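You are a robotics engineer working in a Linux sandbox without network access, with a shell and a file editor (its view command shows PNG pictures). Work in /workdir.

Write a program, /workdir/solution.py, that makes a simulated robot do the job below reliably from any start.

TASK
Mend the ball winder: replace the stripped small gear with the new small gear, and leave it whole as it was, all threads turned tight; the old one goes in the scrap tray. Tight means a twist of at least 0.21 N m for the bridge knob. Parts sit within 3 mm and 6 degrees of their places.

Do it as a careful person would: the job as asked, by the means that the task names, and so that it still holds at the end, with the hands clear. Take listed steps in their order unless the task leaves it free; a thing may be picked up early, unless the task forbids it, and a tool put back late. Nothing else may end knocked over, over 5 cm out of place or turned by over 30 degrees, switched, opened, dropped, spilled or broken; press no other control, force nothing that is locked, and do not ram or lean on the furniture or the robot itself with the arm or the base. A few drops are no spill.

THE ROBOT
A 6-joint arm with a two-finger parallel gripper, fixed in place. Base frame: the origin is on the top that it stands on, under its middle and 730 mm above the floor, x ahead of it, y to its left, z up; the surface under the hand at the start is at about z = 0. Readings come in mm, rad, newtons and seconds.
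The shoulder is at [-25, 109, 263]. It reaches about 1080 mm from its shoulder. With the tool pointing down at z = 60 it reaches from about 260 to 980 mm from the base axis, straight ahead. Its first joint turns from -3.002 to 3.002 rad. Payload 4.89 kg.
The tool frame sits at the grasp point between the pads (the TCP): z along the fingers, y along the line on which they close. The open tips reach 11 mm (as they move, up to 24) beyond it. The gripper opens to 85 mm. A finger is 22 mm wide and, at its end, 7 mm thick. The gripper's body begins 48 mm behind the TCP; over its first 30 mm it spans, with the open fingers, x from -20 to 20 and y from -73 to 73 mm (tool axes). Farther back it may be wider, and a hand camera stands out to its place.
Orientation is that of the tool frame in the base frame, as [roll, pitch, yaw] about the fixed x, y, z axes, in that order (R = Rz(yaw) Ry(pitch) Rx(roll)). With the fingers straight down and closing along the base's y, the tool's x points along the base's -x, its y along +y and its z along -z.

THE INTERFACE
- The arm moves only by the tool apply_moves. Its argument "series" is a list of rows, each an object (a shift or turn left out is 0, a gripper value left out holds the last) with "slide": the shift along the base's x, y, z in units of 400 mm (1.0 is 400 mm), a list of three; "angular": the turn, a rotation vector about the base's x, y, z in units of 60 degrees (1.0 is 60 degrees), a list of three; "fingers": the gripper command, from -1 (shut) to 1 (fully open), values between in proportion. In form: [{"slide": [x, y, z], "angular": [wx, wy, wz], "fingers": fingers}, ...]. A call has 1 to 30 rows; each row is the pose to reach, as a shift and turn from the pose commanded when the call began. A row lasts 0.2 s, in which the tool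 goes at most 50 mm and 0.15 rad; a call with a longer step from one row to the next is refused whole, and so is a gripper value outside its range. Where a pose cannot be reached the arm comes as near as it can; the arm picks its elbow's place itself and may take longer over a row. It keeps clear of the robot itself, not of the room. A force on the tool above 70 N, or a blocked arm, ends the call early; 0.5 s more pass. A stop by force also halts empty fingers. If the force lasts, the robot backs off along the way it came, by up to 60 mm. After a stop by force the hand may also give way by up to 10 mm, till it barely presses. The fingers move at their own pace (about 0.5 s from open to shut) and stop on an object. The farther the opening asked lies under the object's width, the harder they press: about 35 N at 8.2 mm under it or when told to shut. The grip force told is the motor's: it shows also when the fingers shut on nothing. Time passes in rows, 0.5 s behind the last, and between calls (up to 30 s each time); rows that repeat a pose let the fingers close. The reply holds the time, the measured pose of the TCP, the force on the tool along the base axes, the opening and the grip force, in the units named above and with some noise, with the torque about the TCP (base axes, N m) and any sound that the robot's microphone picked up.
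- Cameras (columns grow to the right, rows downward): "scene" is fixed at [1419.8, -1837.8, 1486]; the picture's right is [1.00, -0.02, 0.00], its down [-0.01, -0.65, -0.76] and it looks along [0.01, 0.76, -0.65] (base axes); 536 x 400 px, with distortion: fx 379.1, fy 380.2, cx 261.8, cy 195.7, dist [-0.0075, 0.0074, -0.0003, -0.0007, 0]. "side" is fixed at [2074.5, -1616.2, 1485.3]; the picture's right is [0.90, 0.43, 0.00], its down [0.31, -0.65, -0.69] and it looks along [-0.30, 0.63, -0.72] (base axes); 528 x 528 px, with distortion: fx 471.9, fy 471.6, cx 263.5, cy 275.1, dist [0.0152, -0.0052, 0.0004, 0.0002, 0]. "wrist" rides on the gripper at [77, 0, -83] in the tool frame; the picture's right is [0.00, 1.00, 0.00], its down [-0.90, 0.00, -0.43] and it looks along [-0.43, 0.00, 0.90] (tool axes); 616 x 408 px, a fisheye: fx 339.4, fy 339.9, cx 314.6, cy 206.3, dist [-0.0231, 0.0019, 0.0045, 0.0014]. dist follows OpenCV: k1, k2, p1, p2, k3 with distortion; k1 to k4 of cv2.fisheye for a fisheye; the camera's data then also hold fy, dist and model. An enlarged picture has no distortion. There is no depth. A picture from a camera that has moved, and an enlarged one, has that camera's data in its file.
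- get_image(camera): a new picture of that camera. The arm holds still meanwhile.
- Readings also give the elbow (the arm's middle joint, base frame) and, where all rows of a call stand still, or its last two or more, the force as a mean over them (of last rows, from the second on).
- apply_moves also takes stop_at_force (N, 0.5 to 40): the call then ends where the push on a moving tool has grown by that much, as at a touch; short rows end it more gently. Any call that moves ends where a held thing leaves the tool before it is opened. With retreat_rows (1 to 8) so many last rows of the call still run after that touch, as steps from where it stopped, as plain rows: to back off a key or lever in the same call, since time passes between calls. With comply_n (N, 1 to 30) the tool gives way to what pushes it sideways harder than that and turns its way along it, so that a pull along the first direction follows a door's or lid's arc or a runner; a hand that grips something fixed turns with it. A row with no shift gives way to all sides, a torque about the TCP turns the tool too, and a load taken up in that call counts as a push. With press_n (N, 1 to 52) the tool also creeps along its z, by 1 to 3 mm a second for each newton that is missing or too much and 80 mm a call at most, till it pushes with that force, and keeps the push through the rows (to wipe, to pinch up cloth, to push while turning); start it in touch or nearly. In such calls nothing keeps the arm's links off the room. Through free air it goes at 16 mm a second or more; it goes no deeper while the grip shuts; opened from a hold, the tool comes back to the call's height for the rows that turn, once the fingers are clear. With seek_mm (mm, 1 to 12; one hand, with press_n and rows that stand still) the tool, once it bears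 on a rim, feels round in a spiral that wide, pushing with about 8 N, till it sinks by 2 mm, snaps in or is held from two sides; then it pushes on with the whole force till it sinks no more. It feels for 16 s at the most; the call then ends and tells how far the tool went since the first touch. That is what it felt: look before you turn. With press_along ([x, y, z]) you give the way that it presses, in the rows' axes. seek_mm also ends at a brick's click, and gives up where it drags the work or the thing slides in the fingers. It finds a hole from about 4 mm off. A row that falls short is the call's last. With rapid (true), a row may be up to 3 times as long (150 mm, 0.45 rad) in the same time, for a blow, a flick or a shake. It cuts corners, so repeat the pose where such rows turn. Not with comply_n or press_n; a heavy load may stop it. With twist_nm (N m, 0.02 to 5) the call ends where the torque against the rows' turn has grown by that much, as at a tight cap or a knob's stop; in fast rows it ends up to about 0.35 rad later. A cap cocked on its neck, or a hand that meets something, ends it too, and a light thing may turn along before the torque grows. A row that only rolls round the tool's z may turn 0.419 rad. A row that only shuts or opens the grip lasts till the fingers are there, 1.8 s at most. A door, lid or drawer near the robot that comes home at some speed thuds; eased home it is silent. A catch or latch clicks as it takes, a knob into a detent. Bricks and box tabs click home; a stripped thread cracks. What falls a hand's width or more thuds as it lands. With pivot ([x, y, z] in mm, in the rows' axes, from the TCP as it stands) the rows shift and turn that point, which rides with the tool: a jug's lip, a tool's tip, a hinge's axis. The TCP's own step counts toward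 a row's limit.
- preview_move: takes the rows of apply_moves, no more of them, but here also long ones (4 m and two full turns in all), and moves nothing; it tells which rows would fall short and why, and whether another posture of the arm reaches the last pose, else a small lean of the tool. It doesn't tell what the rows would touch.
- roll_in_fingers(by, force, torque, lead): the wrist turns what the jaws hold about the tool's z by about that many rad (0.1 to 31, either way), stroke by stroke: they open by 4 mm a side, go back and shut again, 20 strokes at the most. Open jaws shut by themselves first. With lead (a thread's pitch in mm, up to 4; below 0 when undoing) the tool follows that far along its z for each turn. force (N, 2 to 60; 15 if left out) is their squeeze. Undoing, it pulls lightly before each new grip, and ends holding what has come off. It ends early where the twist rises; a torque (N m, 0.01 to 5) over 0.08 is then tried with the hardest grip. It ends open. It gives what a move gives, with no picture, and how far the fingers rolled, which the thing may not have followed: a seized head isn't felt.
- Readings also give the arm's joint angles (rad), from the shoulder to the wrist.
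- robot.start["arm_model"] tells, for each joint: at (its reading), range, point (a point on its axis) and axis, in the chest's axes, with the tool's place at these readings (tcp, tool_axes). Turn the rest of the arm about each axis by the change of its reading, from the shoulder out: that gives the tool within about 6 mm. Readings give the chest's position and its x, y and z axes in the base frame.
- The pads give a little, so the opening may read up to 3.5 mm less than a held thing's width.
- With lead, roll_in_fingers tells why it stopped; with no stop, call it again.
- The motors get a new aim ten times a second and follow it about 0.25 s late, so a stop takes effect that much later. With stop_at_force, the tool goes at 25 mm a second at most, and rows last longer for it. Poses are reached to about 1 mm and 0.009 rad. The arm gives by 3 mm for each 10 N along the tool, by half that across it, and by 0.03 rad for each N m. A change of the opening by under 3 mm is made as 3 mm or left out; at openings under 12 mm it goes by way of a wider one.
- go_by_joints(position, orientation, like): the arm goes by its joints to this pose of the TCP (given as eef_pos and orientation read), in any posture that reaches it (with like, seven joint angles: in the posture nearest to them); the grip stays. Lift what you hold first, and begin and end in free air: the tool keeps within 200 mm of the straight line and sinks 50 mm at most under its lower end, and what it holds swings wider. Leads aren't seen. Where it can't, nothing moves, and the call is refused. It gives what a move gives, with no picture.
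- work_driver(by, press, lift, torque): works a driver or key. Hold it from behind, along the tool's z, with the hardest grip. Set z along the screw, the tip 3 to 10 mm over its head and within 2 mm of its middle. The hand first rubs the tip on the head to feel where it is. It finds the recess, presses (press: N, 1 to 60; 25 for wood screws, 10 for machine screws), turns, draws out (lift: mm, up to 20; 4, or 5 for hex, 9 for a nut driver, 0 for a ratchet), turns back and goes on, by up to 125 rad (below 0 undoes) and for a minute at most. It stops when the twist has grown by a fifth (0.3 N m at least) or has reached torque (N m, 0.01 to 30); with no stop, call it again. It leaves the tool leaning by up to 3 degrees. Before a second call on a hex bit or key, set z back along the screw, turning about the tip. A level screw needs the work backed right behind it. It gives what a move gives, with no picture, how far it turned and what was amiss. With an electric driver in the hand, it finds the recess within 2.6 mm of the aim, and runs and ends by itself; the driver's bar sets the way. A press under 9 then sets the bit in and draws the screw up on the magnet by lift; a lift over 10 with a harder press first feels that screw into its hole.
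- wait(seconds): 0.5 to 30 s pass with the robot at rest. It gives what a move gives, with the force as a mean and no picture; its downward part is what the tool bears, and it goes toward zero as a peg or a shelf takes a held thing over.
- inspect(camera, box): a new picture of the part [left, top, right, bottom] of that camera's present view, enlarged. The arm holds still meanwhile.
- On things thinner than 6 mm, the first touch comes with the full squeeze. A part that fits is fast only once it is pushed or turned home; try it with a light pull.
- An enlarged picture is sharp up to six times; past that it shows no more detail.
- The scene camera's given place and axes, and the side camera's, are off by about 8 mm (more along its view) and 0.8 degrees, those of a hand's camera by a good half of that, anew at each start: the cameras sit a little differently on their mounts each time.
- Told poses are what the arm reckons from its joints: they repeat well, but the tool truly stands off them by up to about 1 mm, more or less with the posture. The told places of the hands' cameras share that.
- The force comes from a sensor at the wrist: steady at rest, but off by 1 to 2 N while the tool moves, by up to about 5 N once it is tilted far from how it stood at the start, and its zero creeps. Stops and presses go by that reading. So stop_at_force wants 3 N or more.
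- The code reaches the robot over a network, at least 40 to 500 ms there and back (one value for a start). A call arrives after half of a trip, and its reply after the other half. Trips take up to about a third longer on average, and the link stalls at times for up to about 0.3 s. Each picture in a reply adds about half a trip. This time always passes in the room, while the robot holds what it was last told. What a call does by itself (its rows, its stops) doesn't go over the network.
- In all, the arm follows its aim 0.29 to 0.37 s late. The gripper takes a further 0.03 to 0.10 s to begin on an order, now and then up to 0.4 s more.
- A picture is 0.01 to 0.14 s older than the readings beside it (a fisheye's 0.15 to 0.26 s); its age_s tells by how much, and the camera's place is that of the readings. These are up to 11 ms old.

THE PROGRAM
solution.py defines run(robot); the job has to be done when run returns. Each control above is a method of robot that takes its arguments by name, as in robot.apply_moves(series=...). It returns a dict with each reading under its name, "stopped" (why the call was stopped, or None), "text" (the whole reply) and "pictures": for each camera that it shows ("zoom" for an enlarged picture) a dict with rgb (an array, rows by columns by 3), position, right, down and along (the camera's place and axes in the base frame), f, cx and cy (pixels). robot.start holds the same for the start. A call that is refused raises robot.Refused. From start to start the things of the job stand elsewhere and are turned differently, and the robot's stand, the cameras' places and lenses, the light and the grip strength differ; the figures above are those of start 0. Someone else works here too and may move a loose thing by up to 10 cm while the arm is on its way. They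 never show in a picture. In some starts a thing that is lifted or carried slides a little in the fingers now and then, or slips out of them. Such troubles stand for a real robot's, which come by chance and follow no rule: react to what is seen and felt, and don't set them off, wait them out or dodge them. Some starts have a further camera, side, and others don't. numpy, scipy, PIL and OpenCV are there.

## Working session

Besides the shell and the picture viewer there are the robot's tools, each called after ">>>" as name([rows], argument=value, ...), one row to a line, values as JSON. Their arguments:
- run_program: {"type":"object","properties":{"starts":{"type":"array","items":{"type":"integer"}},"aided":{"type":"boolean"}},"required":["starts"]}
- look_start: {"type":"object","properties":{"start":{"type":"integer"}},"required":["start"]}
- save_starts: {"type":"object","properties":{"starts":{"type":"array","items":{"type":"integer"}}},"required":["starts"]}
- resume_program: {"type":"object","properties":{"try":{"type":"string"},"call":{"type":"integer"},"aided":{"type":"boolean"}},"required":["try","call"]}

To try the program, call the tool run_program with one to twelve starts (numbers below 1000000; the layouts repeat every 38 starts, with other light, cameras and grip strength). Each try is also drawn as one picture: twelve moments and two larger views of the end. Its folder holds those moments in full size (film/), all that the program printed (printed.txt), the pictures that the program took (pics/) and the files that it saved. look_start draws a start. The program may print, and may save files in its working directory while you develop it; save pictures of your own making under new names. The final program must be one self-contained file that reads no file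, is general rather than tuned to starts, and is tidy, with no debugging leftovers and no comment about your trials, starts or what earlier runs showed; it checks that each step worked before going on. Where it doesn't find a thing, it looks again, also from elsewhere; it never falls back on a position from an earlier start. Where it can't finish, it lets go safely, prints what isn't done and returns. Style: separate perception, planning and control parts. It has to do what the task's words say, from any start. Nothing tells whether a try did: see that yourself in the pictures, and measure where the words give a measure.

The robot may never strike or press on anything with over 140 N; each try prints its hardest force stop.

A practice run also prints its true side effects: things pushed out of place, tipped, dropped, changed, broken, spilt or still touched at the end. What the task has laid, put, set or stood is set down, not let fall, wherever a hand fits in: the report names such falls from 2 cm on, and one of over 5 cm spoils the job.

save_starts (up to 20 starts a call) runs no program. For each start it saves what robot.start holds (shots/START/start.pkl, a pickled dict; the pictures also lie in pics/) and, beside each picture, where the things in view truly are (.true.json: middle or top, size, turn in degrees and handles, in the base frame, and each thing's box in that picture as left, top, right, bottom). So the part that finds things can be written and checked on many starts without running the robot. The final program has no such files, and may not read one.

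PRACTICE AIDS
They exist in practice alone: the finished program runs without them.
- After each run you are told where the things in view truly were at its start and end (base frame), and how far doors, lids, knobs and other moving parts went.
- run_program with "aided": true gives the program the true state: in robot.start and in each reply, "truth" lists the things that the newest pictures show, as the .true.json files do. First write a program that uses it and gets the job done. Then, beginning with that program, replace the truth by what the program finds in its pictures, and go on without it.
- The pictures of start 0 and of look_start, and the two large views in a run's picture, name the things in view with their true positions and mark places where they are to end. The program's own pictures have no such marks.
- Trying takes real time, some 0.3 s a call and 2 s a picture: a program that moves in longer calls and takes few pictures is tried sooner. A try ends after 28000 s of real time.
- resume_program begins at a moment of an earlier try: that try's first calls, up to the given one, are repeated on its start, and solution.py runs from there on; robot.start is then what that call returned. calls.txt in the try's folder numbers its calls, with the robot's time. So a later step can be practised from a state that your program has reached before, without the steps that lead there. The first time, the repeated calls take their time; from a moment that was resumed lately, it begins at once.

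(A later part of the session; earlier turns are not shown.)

>>> run_program(starts=[5001,5004,5005,5007,5008,5009,5010,5011], aided=true)

```text
start 5001: the program ran to its end; ended at 1855 s after 818 calls; force stops 0; side effects: none; picture: runs/029_start5001/film.png
truly, at the start (base frame, mm): wooden gear middle [265.0, 525.0, 58.0], turned 90.0 degrees; new small gear middle [431.0, 384.0, 27.0], turned 71.0 degrees; gear bridge middle [265.0, 486.0, 61.0], turned 90.0 degrees; platter middle [265.0, 430.0, 75.0], turned 90.0 degrees; winding cone middle [265.0, 430.0, 122.0], turned 90.0 degrees; bridge knob middle [265.0, 362.0, 75.0], turned 90.0 degrees; bridge knob middle [265.0, 610.0, 75.0], turned 90.0 degrees; winder crank middle [288.0, 525.0, 95.0], turned 90.0 degrees; end cap middle [265.0, 430.0, 174.0], turned 90.0 degrees; stripped small gear middle [265.0, 430.0, 52.0], turned 90.0 degrees; winder scrap top [370.0, 770.0, 13.0], turned 90.0 degrees; ball winder base middle [265.0, 475.0, 93.0], turned 90.0 degrees; ball winder kit board middle [310.0, 480.0, 5.0], turned 90.0 degrees; ball winder leaflet middle [7.0, 480.0, 213.0], turned 90.0 degrees
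truly, at the end (base frame, mm): wooden gear middle [264.0, 523.0, 58.0], turned 89.0 degrees; new small gear middle [262.0, 428.0, 52.0], turned 73.0 degrees; gear bridge middle [262.0, 483.0, 61.0], turned 89.0 degrees; platter middle [262.0, 428.0, 75.0], turned -136.0 degrees; winding cone middle [262.0, 428.0, 122.0], turned 90.0 degrees; bridge knob middle [261.0, 360.0, 75.0], turned 144.0 degrees; bridge knob middle [265.0, 608.0, 75.0], turned 123.0 degrees; winder crank middle [287.0, 523.0, 95.0], turned 89.0 degrees; end cap middle [262.0, 428.0, 174.0], turned 89.0 degrees; stripped small gear middle [371.0, 770.0, 31.0], turned 50.0 degrees; winder scrap top [371.0, 770.0, 13.0], turned 90.0 degrees; ball winder base middle [263.0, 473.0, 93.0], turned 89.0 degrees; ball winder kit board middle [311.0, 480.0, 5.0], turned 90.0 degrees; ball winder leaflet middle [7.0, 480.0, 213.0], turned 90.0 degrees; scrap tray middle [371.0, 770.0, 23.0], turned 90.0 degrees
platter: it slipped from the fingers
crank: it slipped from the fingers
crank: the crank was not found
new gear: it slipped from the fingers
right bridge knob: its thread does not take
The winder is mended.

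start 5004: the program ran to its end; ended at 1518 s after 680 calls; force stops 0; side effects: none; picture: runs/029_start5004/film.png
truly, at the start (base frame, mm): wooden gear middle [265.0, 525.0, 58.0], turned 90.0 degrees; new small gear middle [329.0, 145.0, 27.0], turned 71.0 degrees; gear bridge middle [265.0, 486.0, 61.0], turned 90.0 degrees; platter middle [265.0, 430.0, 75.0], turned 90.0 degrees; winding cone middle [265.0, 430.0, 122.0], turned 90.0 degrees; bridge knob middle [265.0, 362.0, 75.0], turned 90.0 degrees; bridge knob middle [265.0, 610.0, 75.0], turned 90.0 degrees; winder crank middle [288.0, 525.0, 95.0], turned 90.0 degrees; end cap middle [265.0, 430.0, 174.0], turned 90.0 degrees; stripped small gear middle [265.0, 430.0, 52.0], turned 90.0 degrees; winder scrap top [370.0, 770.0, 13.0], turned 90.0 degrees; ball winder leaflet middle [7.0, 480.0, 213.0], turned 90.0 degrees; ball winder base middle [265.0, 475.0, 93.0], turned 90.0 degrees; ball winder kit board middle [310.0, 480.0, 5.0], turned 90.0 degrees; scrap tray middle [370.0, 770.0, 23.0], turned 90.0 degrees
truly, at the end (base frame, mm): wooden gear middle [264.0, 526.0, 58.0], turned 90.0 degrees; new small gear middle [264.0, 431.0, 52.0], turned 73.0 degrees; gear bridge middle [264.0, 488.0, 61.0], turned 90.0 degrees; platter middle [264.0, 431.0, 75.0], turned 87.0 degrees; winding cone middle [264.0, 431.0, 122.0], turned 90.0 degrees; bridge knob middle [264.0, 363.0, 75.0], turned -98.0 degrees; bridge knob middle [265.0, 611.0, 75.0], turned -132.0 degrees; winder crank middle [287.0, 526.0, 95.0], turned 90.0 degrees; end cap middle [264.0, 431.0, 174.0], turned 33.0 degrees; stripped small gear middle [370.0, 771.0, 31.0], turned 50.0 degrees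; winder scrap top [370.0, 770.0, 13.0], turned 90.0 degrees; ball winder base middle [264.0, 476.0, 93.0], turned 90.0 degrees; ball winder kit board middle [310.0, 481.0, 5.0], turned 90.0 degrees; ball winder leaflet middle [7.0, 480.0, 213.0], turned 90.0 degrees; scrap tray middle [370.0, 770.0, 23.0], turned 90.0 degrees
end cap: it slipped from the fingers
end cap: it slipped from the fingers
left bridge knob: it slipped from the fingers
The winder is mended.

start 5005: the program ran to its end; ended at 1524 s after 695 calls; force stops 0; side effects: none; picture: runs/029_start5005/film.png
truly, at the start (base frame, mm): wooden gear middle [265.0, 525.0, 58.0], turned 90.0 degrees; new small gear middle [425.0, 350.0, 27.0], turned -168.0 degrees; gear bridge middle [265.0, 486.0, 61.0], turned 90.0 degrees; platter middle [265.0, 430.0, 75.0], turned 90.0 degrees; winding cone middle [265.0, 430.0, 122.0], turned 90.0 degrees; bridge knob middle [265.0, 362.0, 75.0], turned 90.0 degrees; bridge knob middle [265.0, 610.0, 75.0], turned 90.0 degrees; winder crank middle [288.0, 525.0, 95.0], turned 90.0 degrees; end cap middle [265.0, 430.0, 174.0], turned 90.0 degrees; stripped small gear middle [265.0, 430.0, 52.0], turned 90.0 degrees; winder scrap top [370.0, 770.0, 13.0], turned 90.0 degrees; ball winder leaflet middle [11.0, 479.0, 213.0], turned 90.0 degrees
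truly, at the end (base frame, mm): wooden gear middle [264.0, 525.0, 58.0], turned 89.0 degrees; new small gear middle [263.0, 430.0, 52.0], turned -173.0 degrees; gear bridge middle [263.0, 486.0, 61.0], turned 89.0 degrees; platter middle [263.0, 430.0, 75.0], turned 88.0 degrees; winding cone middle [263.0, 429.0, 122.0], turned 89.0 degrees; bridge knob middle [262.0, 362.0, 75.0], turned 131.0 degrees; bridge knob middle [265.0, 610.0, 75.0], turned 49.0 degrees; winder crank middle [287.0, 525.0, 95.0], turned 89.0 degrees; end cap middle [263.0, 430.0, 174.0], turned 89.0 degrees; stripped small gear middle [371.0, 771.0, 31.0], turned 50.0 degrees; winder scrap top [371.0, 771.0, 13.0], turned 90.0 degrees; ball winder base middle [263.0, 475.0, 93.0], turned 89.0 degrees; ball winder kit board middle [311.0, 481.0, 5.0], turned 90.0 degrees; ball winder leaflet middle [49.0, 518.0, 213.0], turned 90.0 degrees; scrap tray middle [371.0, 771.0, 23.0], turned 90.0 degrees
right bridge knob: it slipped from the fingers
right bridge knob: it slipped from the fingers
right bridge knob: it slipped from the fingers
right bridge knob: it has to be set down and taken anew
The winder is mended.

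start 5007: the program ran to its end; ended at 1347 s after 715 calls; force stops 0; side effects: none; picture: runs/029_start5007/film.png
truly, at the start (base frame, mm): wooden gear middle [265.0, 525.0, 58.0], turned 90.0 degrees; new small gear middle [319.0, 270.0, 27.0], turned -21.0 degrees; gear bridge middle [265.0, 486.0, 61.0], turned 90.0 degrees; platter middle [265.0, 430.0, 75.0], turned 90.0 degrees; winding cone middle [265.0, 430.0, 122.0], turned 90.0 degrees; bridge knob middle [265.0, 362.0, 75.0], turned 90.0 degrees; bridge knob middle [265.0, 610.0, 75.0], turned 90.0 degrees; winder crank middle [288.0, 525.0, 95.0], turned 90.0 degrees; end cap middle [265.0, 430.0, 174.0], turned 90.0 degrees; stripped small gear middle [265.0, 430.0, 52.0], turned 90.0 degrees; winder scrap top [370.0, 770.0, 13.0], turned 90.0 degrees; ball winder base middle [265.0, 475.0, 93.0], turned 90.0 degrees; ball winder kit board middle [310.0, 480.0, 5.0], turned 90.0 degrees
truly, at the end (base frame, mm): wooden gear middle [264.0, 523.0, 58.0], turned 90.0 degrees; new small gear middle [263.0, 428.0, 52.0], turned -25.0 degrees; gear bridge middle [263.0, 484.0, 61.0], turned 90.0 degrees; platter middle [263.0, 428.0, 75.0], turned 164.0 degrees; winding cone middle [263.0, 428.0, 122.0], turned 89.0 degrees; bridge knob middle [263.0, 360.0, 75.0], turned 110.0 degrees; bridge knob middle [264.0, 608.0, 75.0], turned 163.0 degrees; winder crank middle [287.0, 523.0, 95.0], turned 90.0 degrees; end cap middle [263.0, 428.0, 174.0], turned 90.0 degrees; stripped small gear middle [371.0, 770.0, 31.0], turned 50.0 degrees; winder scrap top [371.0, 770.0, 13.0], turned 90.0 degrees; ball winder base middle [263.0, 473.0, 93.0], turned 90.0 degrees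; ball winder kit board middle [311.0, 480.0, 5.0], turned 90.0 degrees; ball winder leaflet middle [8.0, 480.0, 213.0], turned 91.0 degrees; scrap tray middle [371.0, 770.0, 23.0], turned 90.0 degrees
gear bridge: it slipped from the fingers
platter: it slipped from the fingers
platter: it has to be set down and taken anew
platter: it slipped from the fingers
platter: it has to be set down and taken anew
The winder is mended.

start 5008: the program ran to its end; ended at 1395 s after 711 calls; force stops 0; side effects: none; picture: runs/029_start5008/film.png
truly, at the start (base frame, mm): wooden gear middle [215.0, 575.0, 58.0], turned 90.0 degrees; new small gear middle [392.0, 287.0, 27.0], turned -94.0 degrees; gear bridge middle [215.0, 536.0, 61.0], turned 90.0 degrees; platter middle [215.0, 480.0, 75.0], turned 90.0 degrees; winding cone middle [215.0, 480.0, 122.0], turned 90.0 degrees; bridge knob middle [215.0, 412.0, 75.0], turned 90.0 degrees; bridge knob middle [215.0, 660.0, 75.0], turned 90.0 degrees; winder crank middle [238.0, 575.0, 95.0], turned 90.0 degrees; end cap middle [215.0, 480.0, 174.0], turned 90.0 degrees; stripped small gear middle [215.0, 480.0, 52.0], turned 90.0 degrees; winder scrap top [320.0, 820.0, 13.0], turned 90.0 degrees; ball winder leaflet middle [-43.0, 530.0, 213.0], turned 90.0 degrees
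truly, at the end (base frame, mm): wooden gear middle [215.0, 573.0, 58.0], turned 90.0 degrees; new small gear middle [214.0, 479.0, 52.0], turned -94.0 degrees; gear bridge middle [214.0, 534.0, 61.0], turned 89.0 degrees; platter middle [214.0, 479.0, 75.0], turned 89.0 degrees; winding cone middle [214.0, 478.0, 122.0], turned 89.0 degrees; bridge knob middle [213.0, 411.0, 75.0], turned -123.0 degrees; bridge knob middle [215.0, 659.0, 75.0], turned 46.0 degrees; winder crank middle [238.0, 573.0, 95.0], turned 89.0 degrees; end cap middle [214.0, 479.0, 174.0], turned 90.0 degrees; stripped small gear middle [321.0, 820.0, 31.0], turned 50.0 degrees; winder scrap top [321.0, 820.0, 13.0], turned 90.0 degrees; ball winder base middle [214.0, 524.0, 93.0], turned 90.0 degrees; ball winder kit board middle [261.0, 530.0, 5.0], turned 90.0 degrees; ball winder leaflet middle [-43.0, 530.0, 213.0], turned 90.0 degrees; scrap tray middle [321.0, 820.0, 23.0], turned 90.0 degrees
right bridge knob: it slipped from the fingers
new gear: it slipped from the fingers
new gear: it has to be set down and taken anew
left bridge knob: it slipped from the fingers
The winder is mended.

start 5009: the program ran to its end; ended at 1502 s after 735 calls; force stops 0; side effects: none; picture: runs/029_start5009/film.png
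truly, at the start (base frame, mm): wooden gear middle [265.0, 525.0, 58.0], turned 90.0 degrees; new small gear middle [401.0, 495.0, 27.0], turned 169.0 degrees; gear bridge middle [265.0, 486.0, 61.0], turned 90.0 degrees; platter middle [265.0, 430.0, 75.0], turned 90.0 degrees; winding cone middle [265.0, 430.0, 122.0], turned 90.0 degrees; bridge knob middle [265.0, 362.0, 75.0], turned 90.0 degrees; bridge knob middle [265.0, 610.0, 75.0], turned 90.0 degrees; winder crank middle [288.0, 525.0, 95.0], turned 90.0 degrees; end cap middle [265.0, 430.0, 174.0], turned 90.0 degrees; stripped small gear middle [265.0, 430.0, 52.0], turned 90.0 degrees; winder scrap top [370.0, 770.0, 13.0], turned 90.0 degrees; ball winder leaflet middle [7.0, 480.0, 213.0], turned 90.0 degrees; ball winder base middle [265.0, 475.0, 93.0], turned 90.0 degrees; ball winder kit board middle [310.0, 480.0, 5.0], turned 90.0 degrees
truly, at the end (base frame, mm): wooden gear middle [264.0, 523.0, 58.0], turned 89.0 degrees; new small gear middle [263.0, 429.0, 52.0], turned 171.0 degrees; gear bridge middle [264.0, 484.0, 61.0], turned 89.0 degrees; platter middle [263.0, 429.0, 75.0], turned 89.0 degrees; winding cone middle [263.0, 428.0, 122.0], turned 90.0 degrees; bridge knob middle [263.0, 360.0, 75.0], turned -154.0 degrees; bridge knob middle [265.0, 608.0, 75.0], turned 167.0 degrees; winder crank middle [287.0, 523.0, 95.0], turned 89.0 degrees; end cap middle [263.0, 428.0, 174.0], turned 109.0 degrees; stripped small gear middle [368.0, 771.0, 31.0], turned 50.0 degrees; winder scrap top [371.0, 770.0, 13.0], turned 90.0 degrees; ball winder base middle [264.0, 473.0, 93.0], turned 89.0 degrees; ball winder kit board middle [311.0, 480.0, 5.0], turned 90.0 degrees; ball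 winder leaflet middle [7.0, 480.0, 213.0], turned 90.0 degrees; scrap tray middle [371.0, 770.0, 23.0], turned 90.0 degrees
right bridge knob: it slipped from the fingers
left bridge knob: it slipped from the fingers
left bridge knob: it slipped from the fingers
left bridge knob: it does not come off
left bridge knob: it does not stand upright yet
The winder is mended.

start 5010: the program ran to its end; ended at 1360 s after 715 calls; force stops 0; side effects: none; picture: runs/029_start5010/film.png
truly, at the start (base frame, mm): wooden gear middle [265.0, 525.0, 58.0], turned 90.0 degrees; new small gear middle [437.0, 317.0, 27.0], turned 156.0 degrees; gear bridge middle [265.0, 486.0, 61.0], turned 90.0 degrees; platter middle [265.0, 430.0, 75.0], turned 90.0 degrees; winding cone middle [265.0, 430.0, 122.0], turned 90.0 degrees; bridge knob middle [265.0, 362.0, 75.0], turned 90.0 degrees; bridge knob middle [265.0, 610.0, 75.0], turned 90.0 degrees; winder crank middle [288.0, 525.0, 95.0], turned 90.0 degrees; end cap middle [265.0, 430.0, 174.0], turned 90.0 degrees; stripped small gear middle [265.0, 430.0, 52.0], turned 90.0 degrees; winder scrap top [370.0, 770.0, 13.0], turned 90.0 degrees; ball winder leaflet middle [7.0, 480.0, 213.0], turned 90.0 degrees
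truly, at the end (base frame, mm): wooden gear middle [264.0, 524.0, 58.0], turned 89.0 degrees; new small gear middle [263.0, 428.0, 52.0], turned 154.0 degrees; gear bridge middle [264.0, 485.0, 61.0], turned 89.0 degrees; platter middle [263.0, 428.0, 75.0], turned 89.0 degrees; winding cone middle [263.0, 429.0, 122.0], turned 89.0 degrees; bridge knob middle [262.0, 361.0, 75.0], turned -173.0 degrees; bridge knob middle [265.0, 609.0, 75.0], turned -96.0 degrees; winder crank middle [287.0, 523.0, 95.0], turned 89.0 degrees; end cap middle [263.0, 429.0, 174.0], turned 88.0 degrees; stripped small gear middle [371.0, 770.0, 31.0], turned 50.0 degrees; winder scrap top [371.0, 770.0, 13.0], turned 90.0 degrees; ball winder base middle [263.0, 474.0, 93.0], turned 89.0 degrees; ball winder kit board middle [311.0, 480.0, 5.0], turned 90.0 degrees; ball winder leaflet middle [7.0, 480.0, 213.0], turned 90.0 degrees; scrap tray middle [371.0, 770.0, 23.0], turned 90.0 degrees
right bridge knob: it slipped from the fingers
right bridge knob: it does not stand upright yet
right bridge knob: it slipped from the fingers
right bridge knob: it slipped from the fingers
The winder is mended.

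start 5011: the program ran to its end; ended at 1654 s after 805 calls; force stops 0; side effects: none; picture: runs/029_start5011/film.png
truly, at the start (base frame, mm): wooden gear middle [264.0, 525.0, 58.0], turned 90.0 degrees; new small gear middle [422.0, 425.0, 27.0], turned -70.0 degrees; gear bridge middle [264.0, 486.0, 61.0], turned 90.0 degrees; platter middle [264.0, 430.0, 75.0], turned 90.0 degrees; winding cone middle [264.0, 430.0, 122.0], turned 90.0 degrees; bridge knob middle [264.0, 362.0, 75.0], turned 90.0 degrees; bridge knob middle [264.0, 610.0, 75.0], turned 90.0 degrees; winder crank middle [287.0, 525.0, 95.0], turned 90.0 degrees; end cap middle [264.0, 430.0, 174.0], turned 90.0 degrees; stripped small gear middle [264.0, 430.0, 52.0], turned 90.0 degrees; winder scrap top [369.0, 770.0, 13.0], turned 90.0 degrees; ball winder leaflet middle [7.0, 480.0, 213.0], turned 90.0 degrees; ball winder base middle [264.0, 475.0, 93.0], turned 90.0 degrees; ball winder kit board middle [309.0, 480.0, 5.0], turned 90.0 degrees
truly, at the end (base frame, mm): wooden gear middle [263.0, 523.0, 58.0], turned 90.0 degrees; new small gear middle [262.0, 428.0, 52.0], turned -74.0 degrees; gear bridge middle [262.0, 484.0, 61.0], turned 90.0 degrees; platter middle [262.0, 428.0, 75.0], turned 90.0 degrees; winding cone middle [263.0, 428.0, 122.0], turned -17.0 degrees; bridge knob middle [262.0, 360.0, 75.0], turned 178.0 degrees; bridge knob middle [263.0, 608.0, 75.0], turned 95.0 degrees; winder crank middle [286.0, 523.0, 95.0], turned 90.0 degrees; end cap middle [263.0, 428.0, 174.0], turned 92.0 degrees; stripped small gear middle [369.0, 770.0, 31.0], turned 50.0 degrees; winder scrap top [370.0, 770.0, 13.0], turned 90.0 degrees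; ball winder base middle [263.0, 473.0, 93.0], turned 90.0 degrees; ball winder kit board middle [310.0, 480.0, 5.0], turned 90.0 degrees; ball winder leaflet middle [7.0, 480.0, 213.0], turned 90.0 degrees; scrap tray middle [370.0, 770.0, 23.0], turned 90.0 degrees
winding cone: it slipped from the fingers
new gear: it slipped from the fingers
end cap: it slipped from the fingers
The winder is mended.
```

```bash
cd /workdir; cat /tmp/plan.txt | tail -50; ls runs | tail -20; wc -l src/*; cat dev/build.sh; cat dev/sum.sh
```

```text
0 5 [0, 0, 0, 0] 10.7s [0, 0, 0, -40, 40, 0, 0, [-40, 55], ('new gear', [0, 55], True)]
1 5 [0, 0, 0, 0] 26.0s [0, 0, 0, 65, 0, 0, 0, [0, 55], ('new gear', [0, 55], True)]
2 5 [0, 0, 0, 0] 15.2s [0, 0, 0, 0, 0, 0, 0, [-40, 55], ('new gear', [0, 55], True)]
3 5 [0, 0, 0, 0] 48.2s [0, 0, 0, 0, 0, 0, 0, [-40, 55], ('new gear', [0, 55], True)]
4 5 [0, 0, 0, 0] 36.3s [0, 0, 0, 65, 0, 0, 0, [-40, 55], ('new gear', [0, 55], True)]
5 5 [0, 0, 2, 0] 22.3s [0, 0, 0, 0, 0, 0, 0, [-40, 55], ('new gear', [0, 55], True)]
6 5 [0, 0, 2, 0] 12.4s [0, 0, 0, 90, 0, 0, 0, [-40, 55], ('new gear', [0, 55], True)]
7 5 [0, 0, 0, 0] 13.7s [0, 0, 0, 0, 40, 40, 0, [-15, 55], ('new gear', [0, 55], True)]
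8 5 [0, 0, 0, 0] 25.8s [0, 0, 0, 0, 40, -40, 0, [-40, 55], ('new gear', [0, 55], True)]
9 5 [0, 0, 0, 0] 18.0s [0, 0, 0, 0, 0, 40, 0, [-40, 55], ('new gear', [0, 55], True)]
10 5 [0, 0, 0, 0] 11.7s [0, 0, 0, 0, 0, 0, 0, [-40, 55], ('new gear', [0, 55], True)]
11 5 [0, 0, 0, 0] 11.5s [0, 0, 0, 0, 0, 15, 0, [-15, 55], ('new gear', [0, 55], True)]
12 5 [0, 0, 0, 0] 10.3s [0, 0, 0, -135, 0, 0, 0, [0, 55], ('new gear', [0, 55], True)]
13 5 [0, 0, 0, 0] 12.2s [0, 0, 0, -65, 40, 0, 0, [-15, 55], ('new gear', [0, 55], True)]
14 5 [0, 0, 0, 0] 12.0s [0, 0, 0, 0, 0, 0, 0, [-40, 55], ('new gear', [0, 55], True)]
15 5 [0, 0, 0, 0] 11.6s [0, 0, 0, 0, 0, 40, 0, [-40, 55], ('new gear', [0, 55], True)]
16 5 [0, 0, 0, 0] 14.3s [0, 0, 0, 0, 0, 0, 0, [-40, 55], ('new gear', [0, 55], True)]
17 5 [0, 0, 2, 0] 8.5s [0, 0, 0, 0, 15, 0, -40, [-40, 55], ('new gear', [0, 55], True)]
18 5 [0, 0, 0, 0] 12.7s [0, 0, 0, 0, 0, 0, 0, [-40, 55], ('new gear', [0, 55], True)]
19 5 [0, 0, 0, 0] 14.1s [0, 0, 0, 0, 0, 0, 0, [-40, 55], ('new gear', [0, 55], True)]
20 5 [0, 0, 0, 0] 18.3s [0, 0, 0, 0, 0, 0, 0, [-40, 55], ('new gear', [0, 55], True)]
21 5 [0, 0, 0, 0] 19.8s [0, 0, 0, 0, 0, 0, -40, [-40, 55], ('new gear', [0, 55], True)]
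22 5 [0, 0, 0, 0] 25.3s [0, 0, 0, -40, 40, 0, 0, [-40, 55], ('new gear', [0, 55], True)]
23 5 [0, 0, 0, 0] 20.7s [0, 0, 0, 0, 0, 0, -40, [-40, 55], ('new gear', [0, 55], True)]
24 5 [0, 0, 0, 0] 12.4s [0, 0, 0, 0, 15, 0, -40, [-40, 55], ('new gear', [0, 55], True)]
25 5 [0, 0, 0, 0] 28.0s [0, 0, 0, -65, 0, 0, -15, [-15, 55], ('new gear', [0, 55], True)]
26 5 [0, 0, 0, 0] 14.8s [0, 0, 0, 65, 0, 0, 0, [-40, 55], ('new gear', [0, 55], True)]
27 5 [0, 0, 0, 0] 37.1s [0, 0, 0, 0, -40, 40, 0, [-40, 55], ('new gear', [0, 55], True)]
28 5 [0, 0, 0, 0] 25.2s [0, 0, 0, -15, 0, 15, 0, [-40, 55], ('new gear', [0, 55], True)]
29 5 [0, 0, 0, 0] 35.9s [0, 0, 0, 0, 0, 40, 0, [-40, 55], ('new gear', [0, 55], True)]
30 5 [0, 0, 0, 0] 22.8s [0, 0, 0, 0, 0, 0, 0, [-40, 55], ('new gear', [0, 55], True)]
31 5 [0, 0, 0, 0] 36.7s [0, 0, 0, 0, 0, 0, 0, [-40, 55], ('new gear', [0, 55], True)]
32 5 [0, 0, 0, 0] 51.5s [0, 0, 0, 0, 40, -40, 0, [-40, 55], ('new gear', [0, 55], True)]
33 5 [0, 0, 0, 0] 26.0s [0, 0, 0, 0, 15, 0, -40, [-40, 55], ('new gear', [0, 55], True)]
34 5 [0, 0, 0, 0] 21.0s [0, 0, 15, 90, 0, 0, 0, [-40, 55], ('new gear', [0, 55], True)]
35 5 [0, 0, 0, 0] 20.9s [0, 0, 0, 135, 0, 0, 0, [-40, 55], ('new gear', [0, 55], True)]
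36 5 [0, 0, 0, 0] 15.9s [0, 0, 0, -135, 40, -15, 0, [-40, 55], ('new gear', [0, 55], True)]
37 5 [0, 0, 0, 0] 17.9s [0, 0, 0, 0, 0, 0, 0, [-40, 55], ('new gear', [0, 55], True)]
025_start4
025_start6
025_start9
026_start4
027_start0
027_start3
028_start5001
028_start5002
028_start5003
028_start5004
028_start5005
028_start5006
029_start5001
029_start5004
029_start5005
029_start5007
029_start5008
029_start5009
029_start5010
029_start5011
  278 src/a_geometry.py
  164 src/b_shapes.py
  213 src/c_perception.py
   65 src/d_scene.py
  231 src/d_z_search.py
  333 src/e_planning.py
  126 src/f_control.py
  422 src/g_job.py
   85 src/z_debug.py
 1917 total
#!/bin/bash
cd /workdir
if [ "$1" = final ]; then cat src/[a-y]_*.py > solution.py; else cat src/[a-z]_*.py > solution.py; fi
python3 -m pyflakes solution.py 2>/dev/null; python3 -c "import runpy; runpy.run_path('solution.py')"; wc -l solution.py
#!/bin/bash
# sum.sh RUNPREFIX : troubles of each start
cd /workdir; rm -rf runs/$1*/pics
for r in runs/$1*; do echo "== $r $(tail -1 $r/log.txt)"; grep -E 'TROUBLE|INJECTED|PINCH' $r/log.txt | sed 's/  */ /g; s/; the commanded.*<-/ <-/' | cut -c1-${2:-150} | head -${3:-30}; done
```

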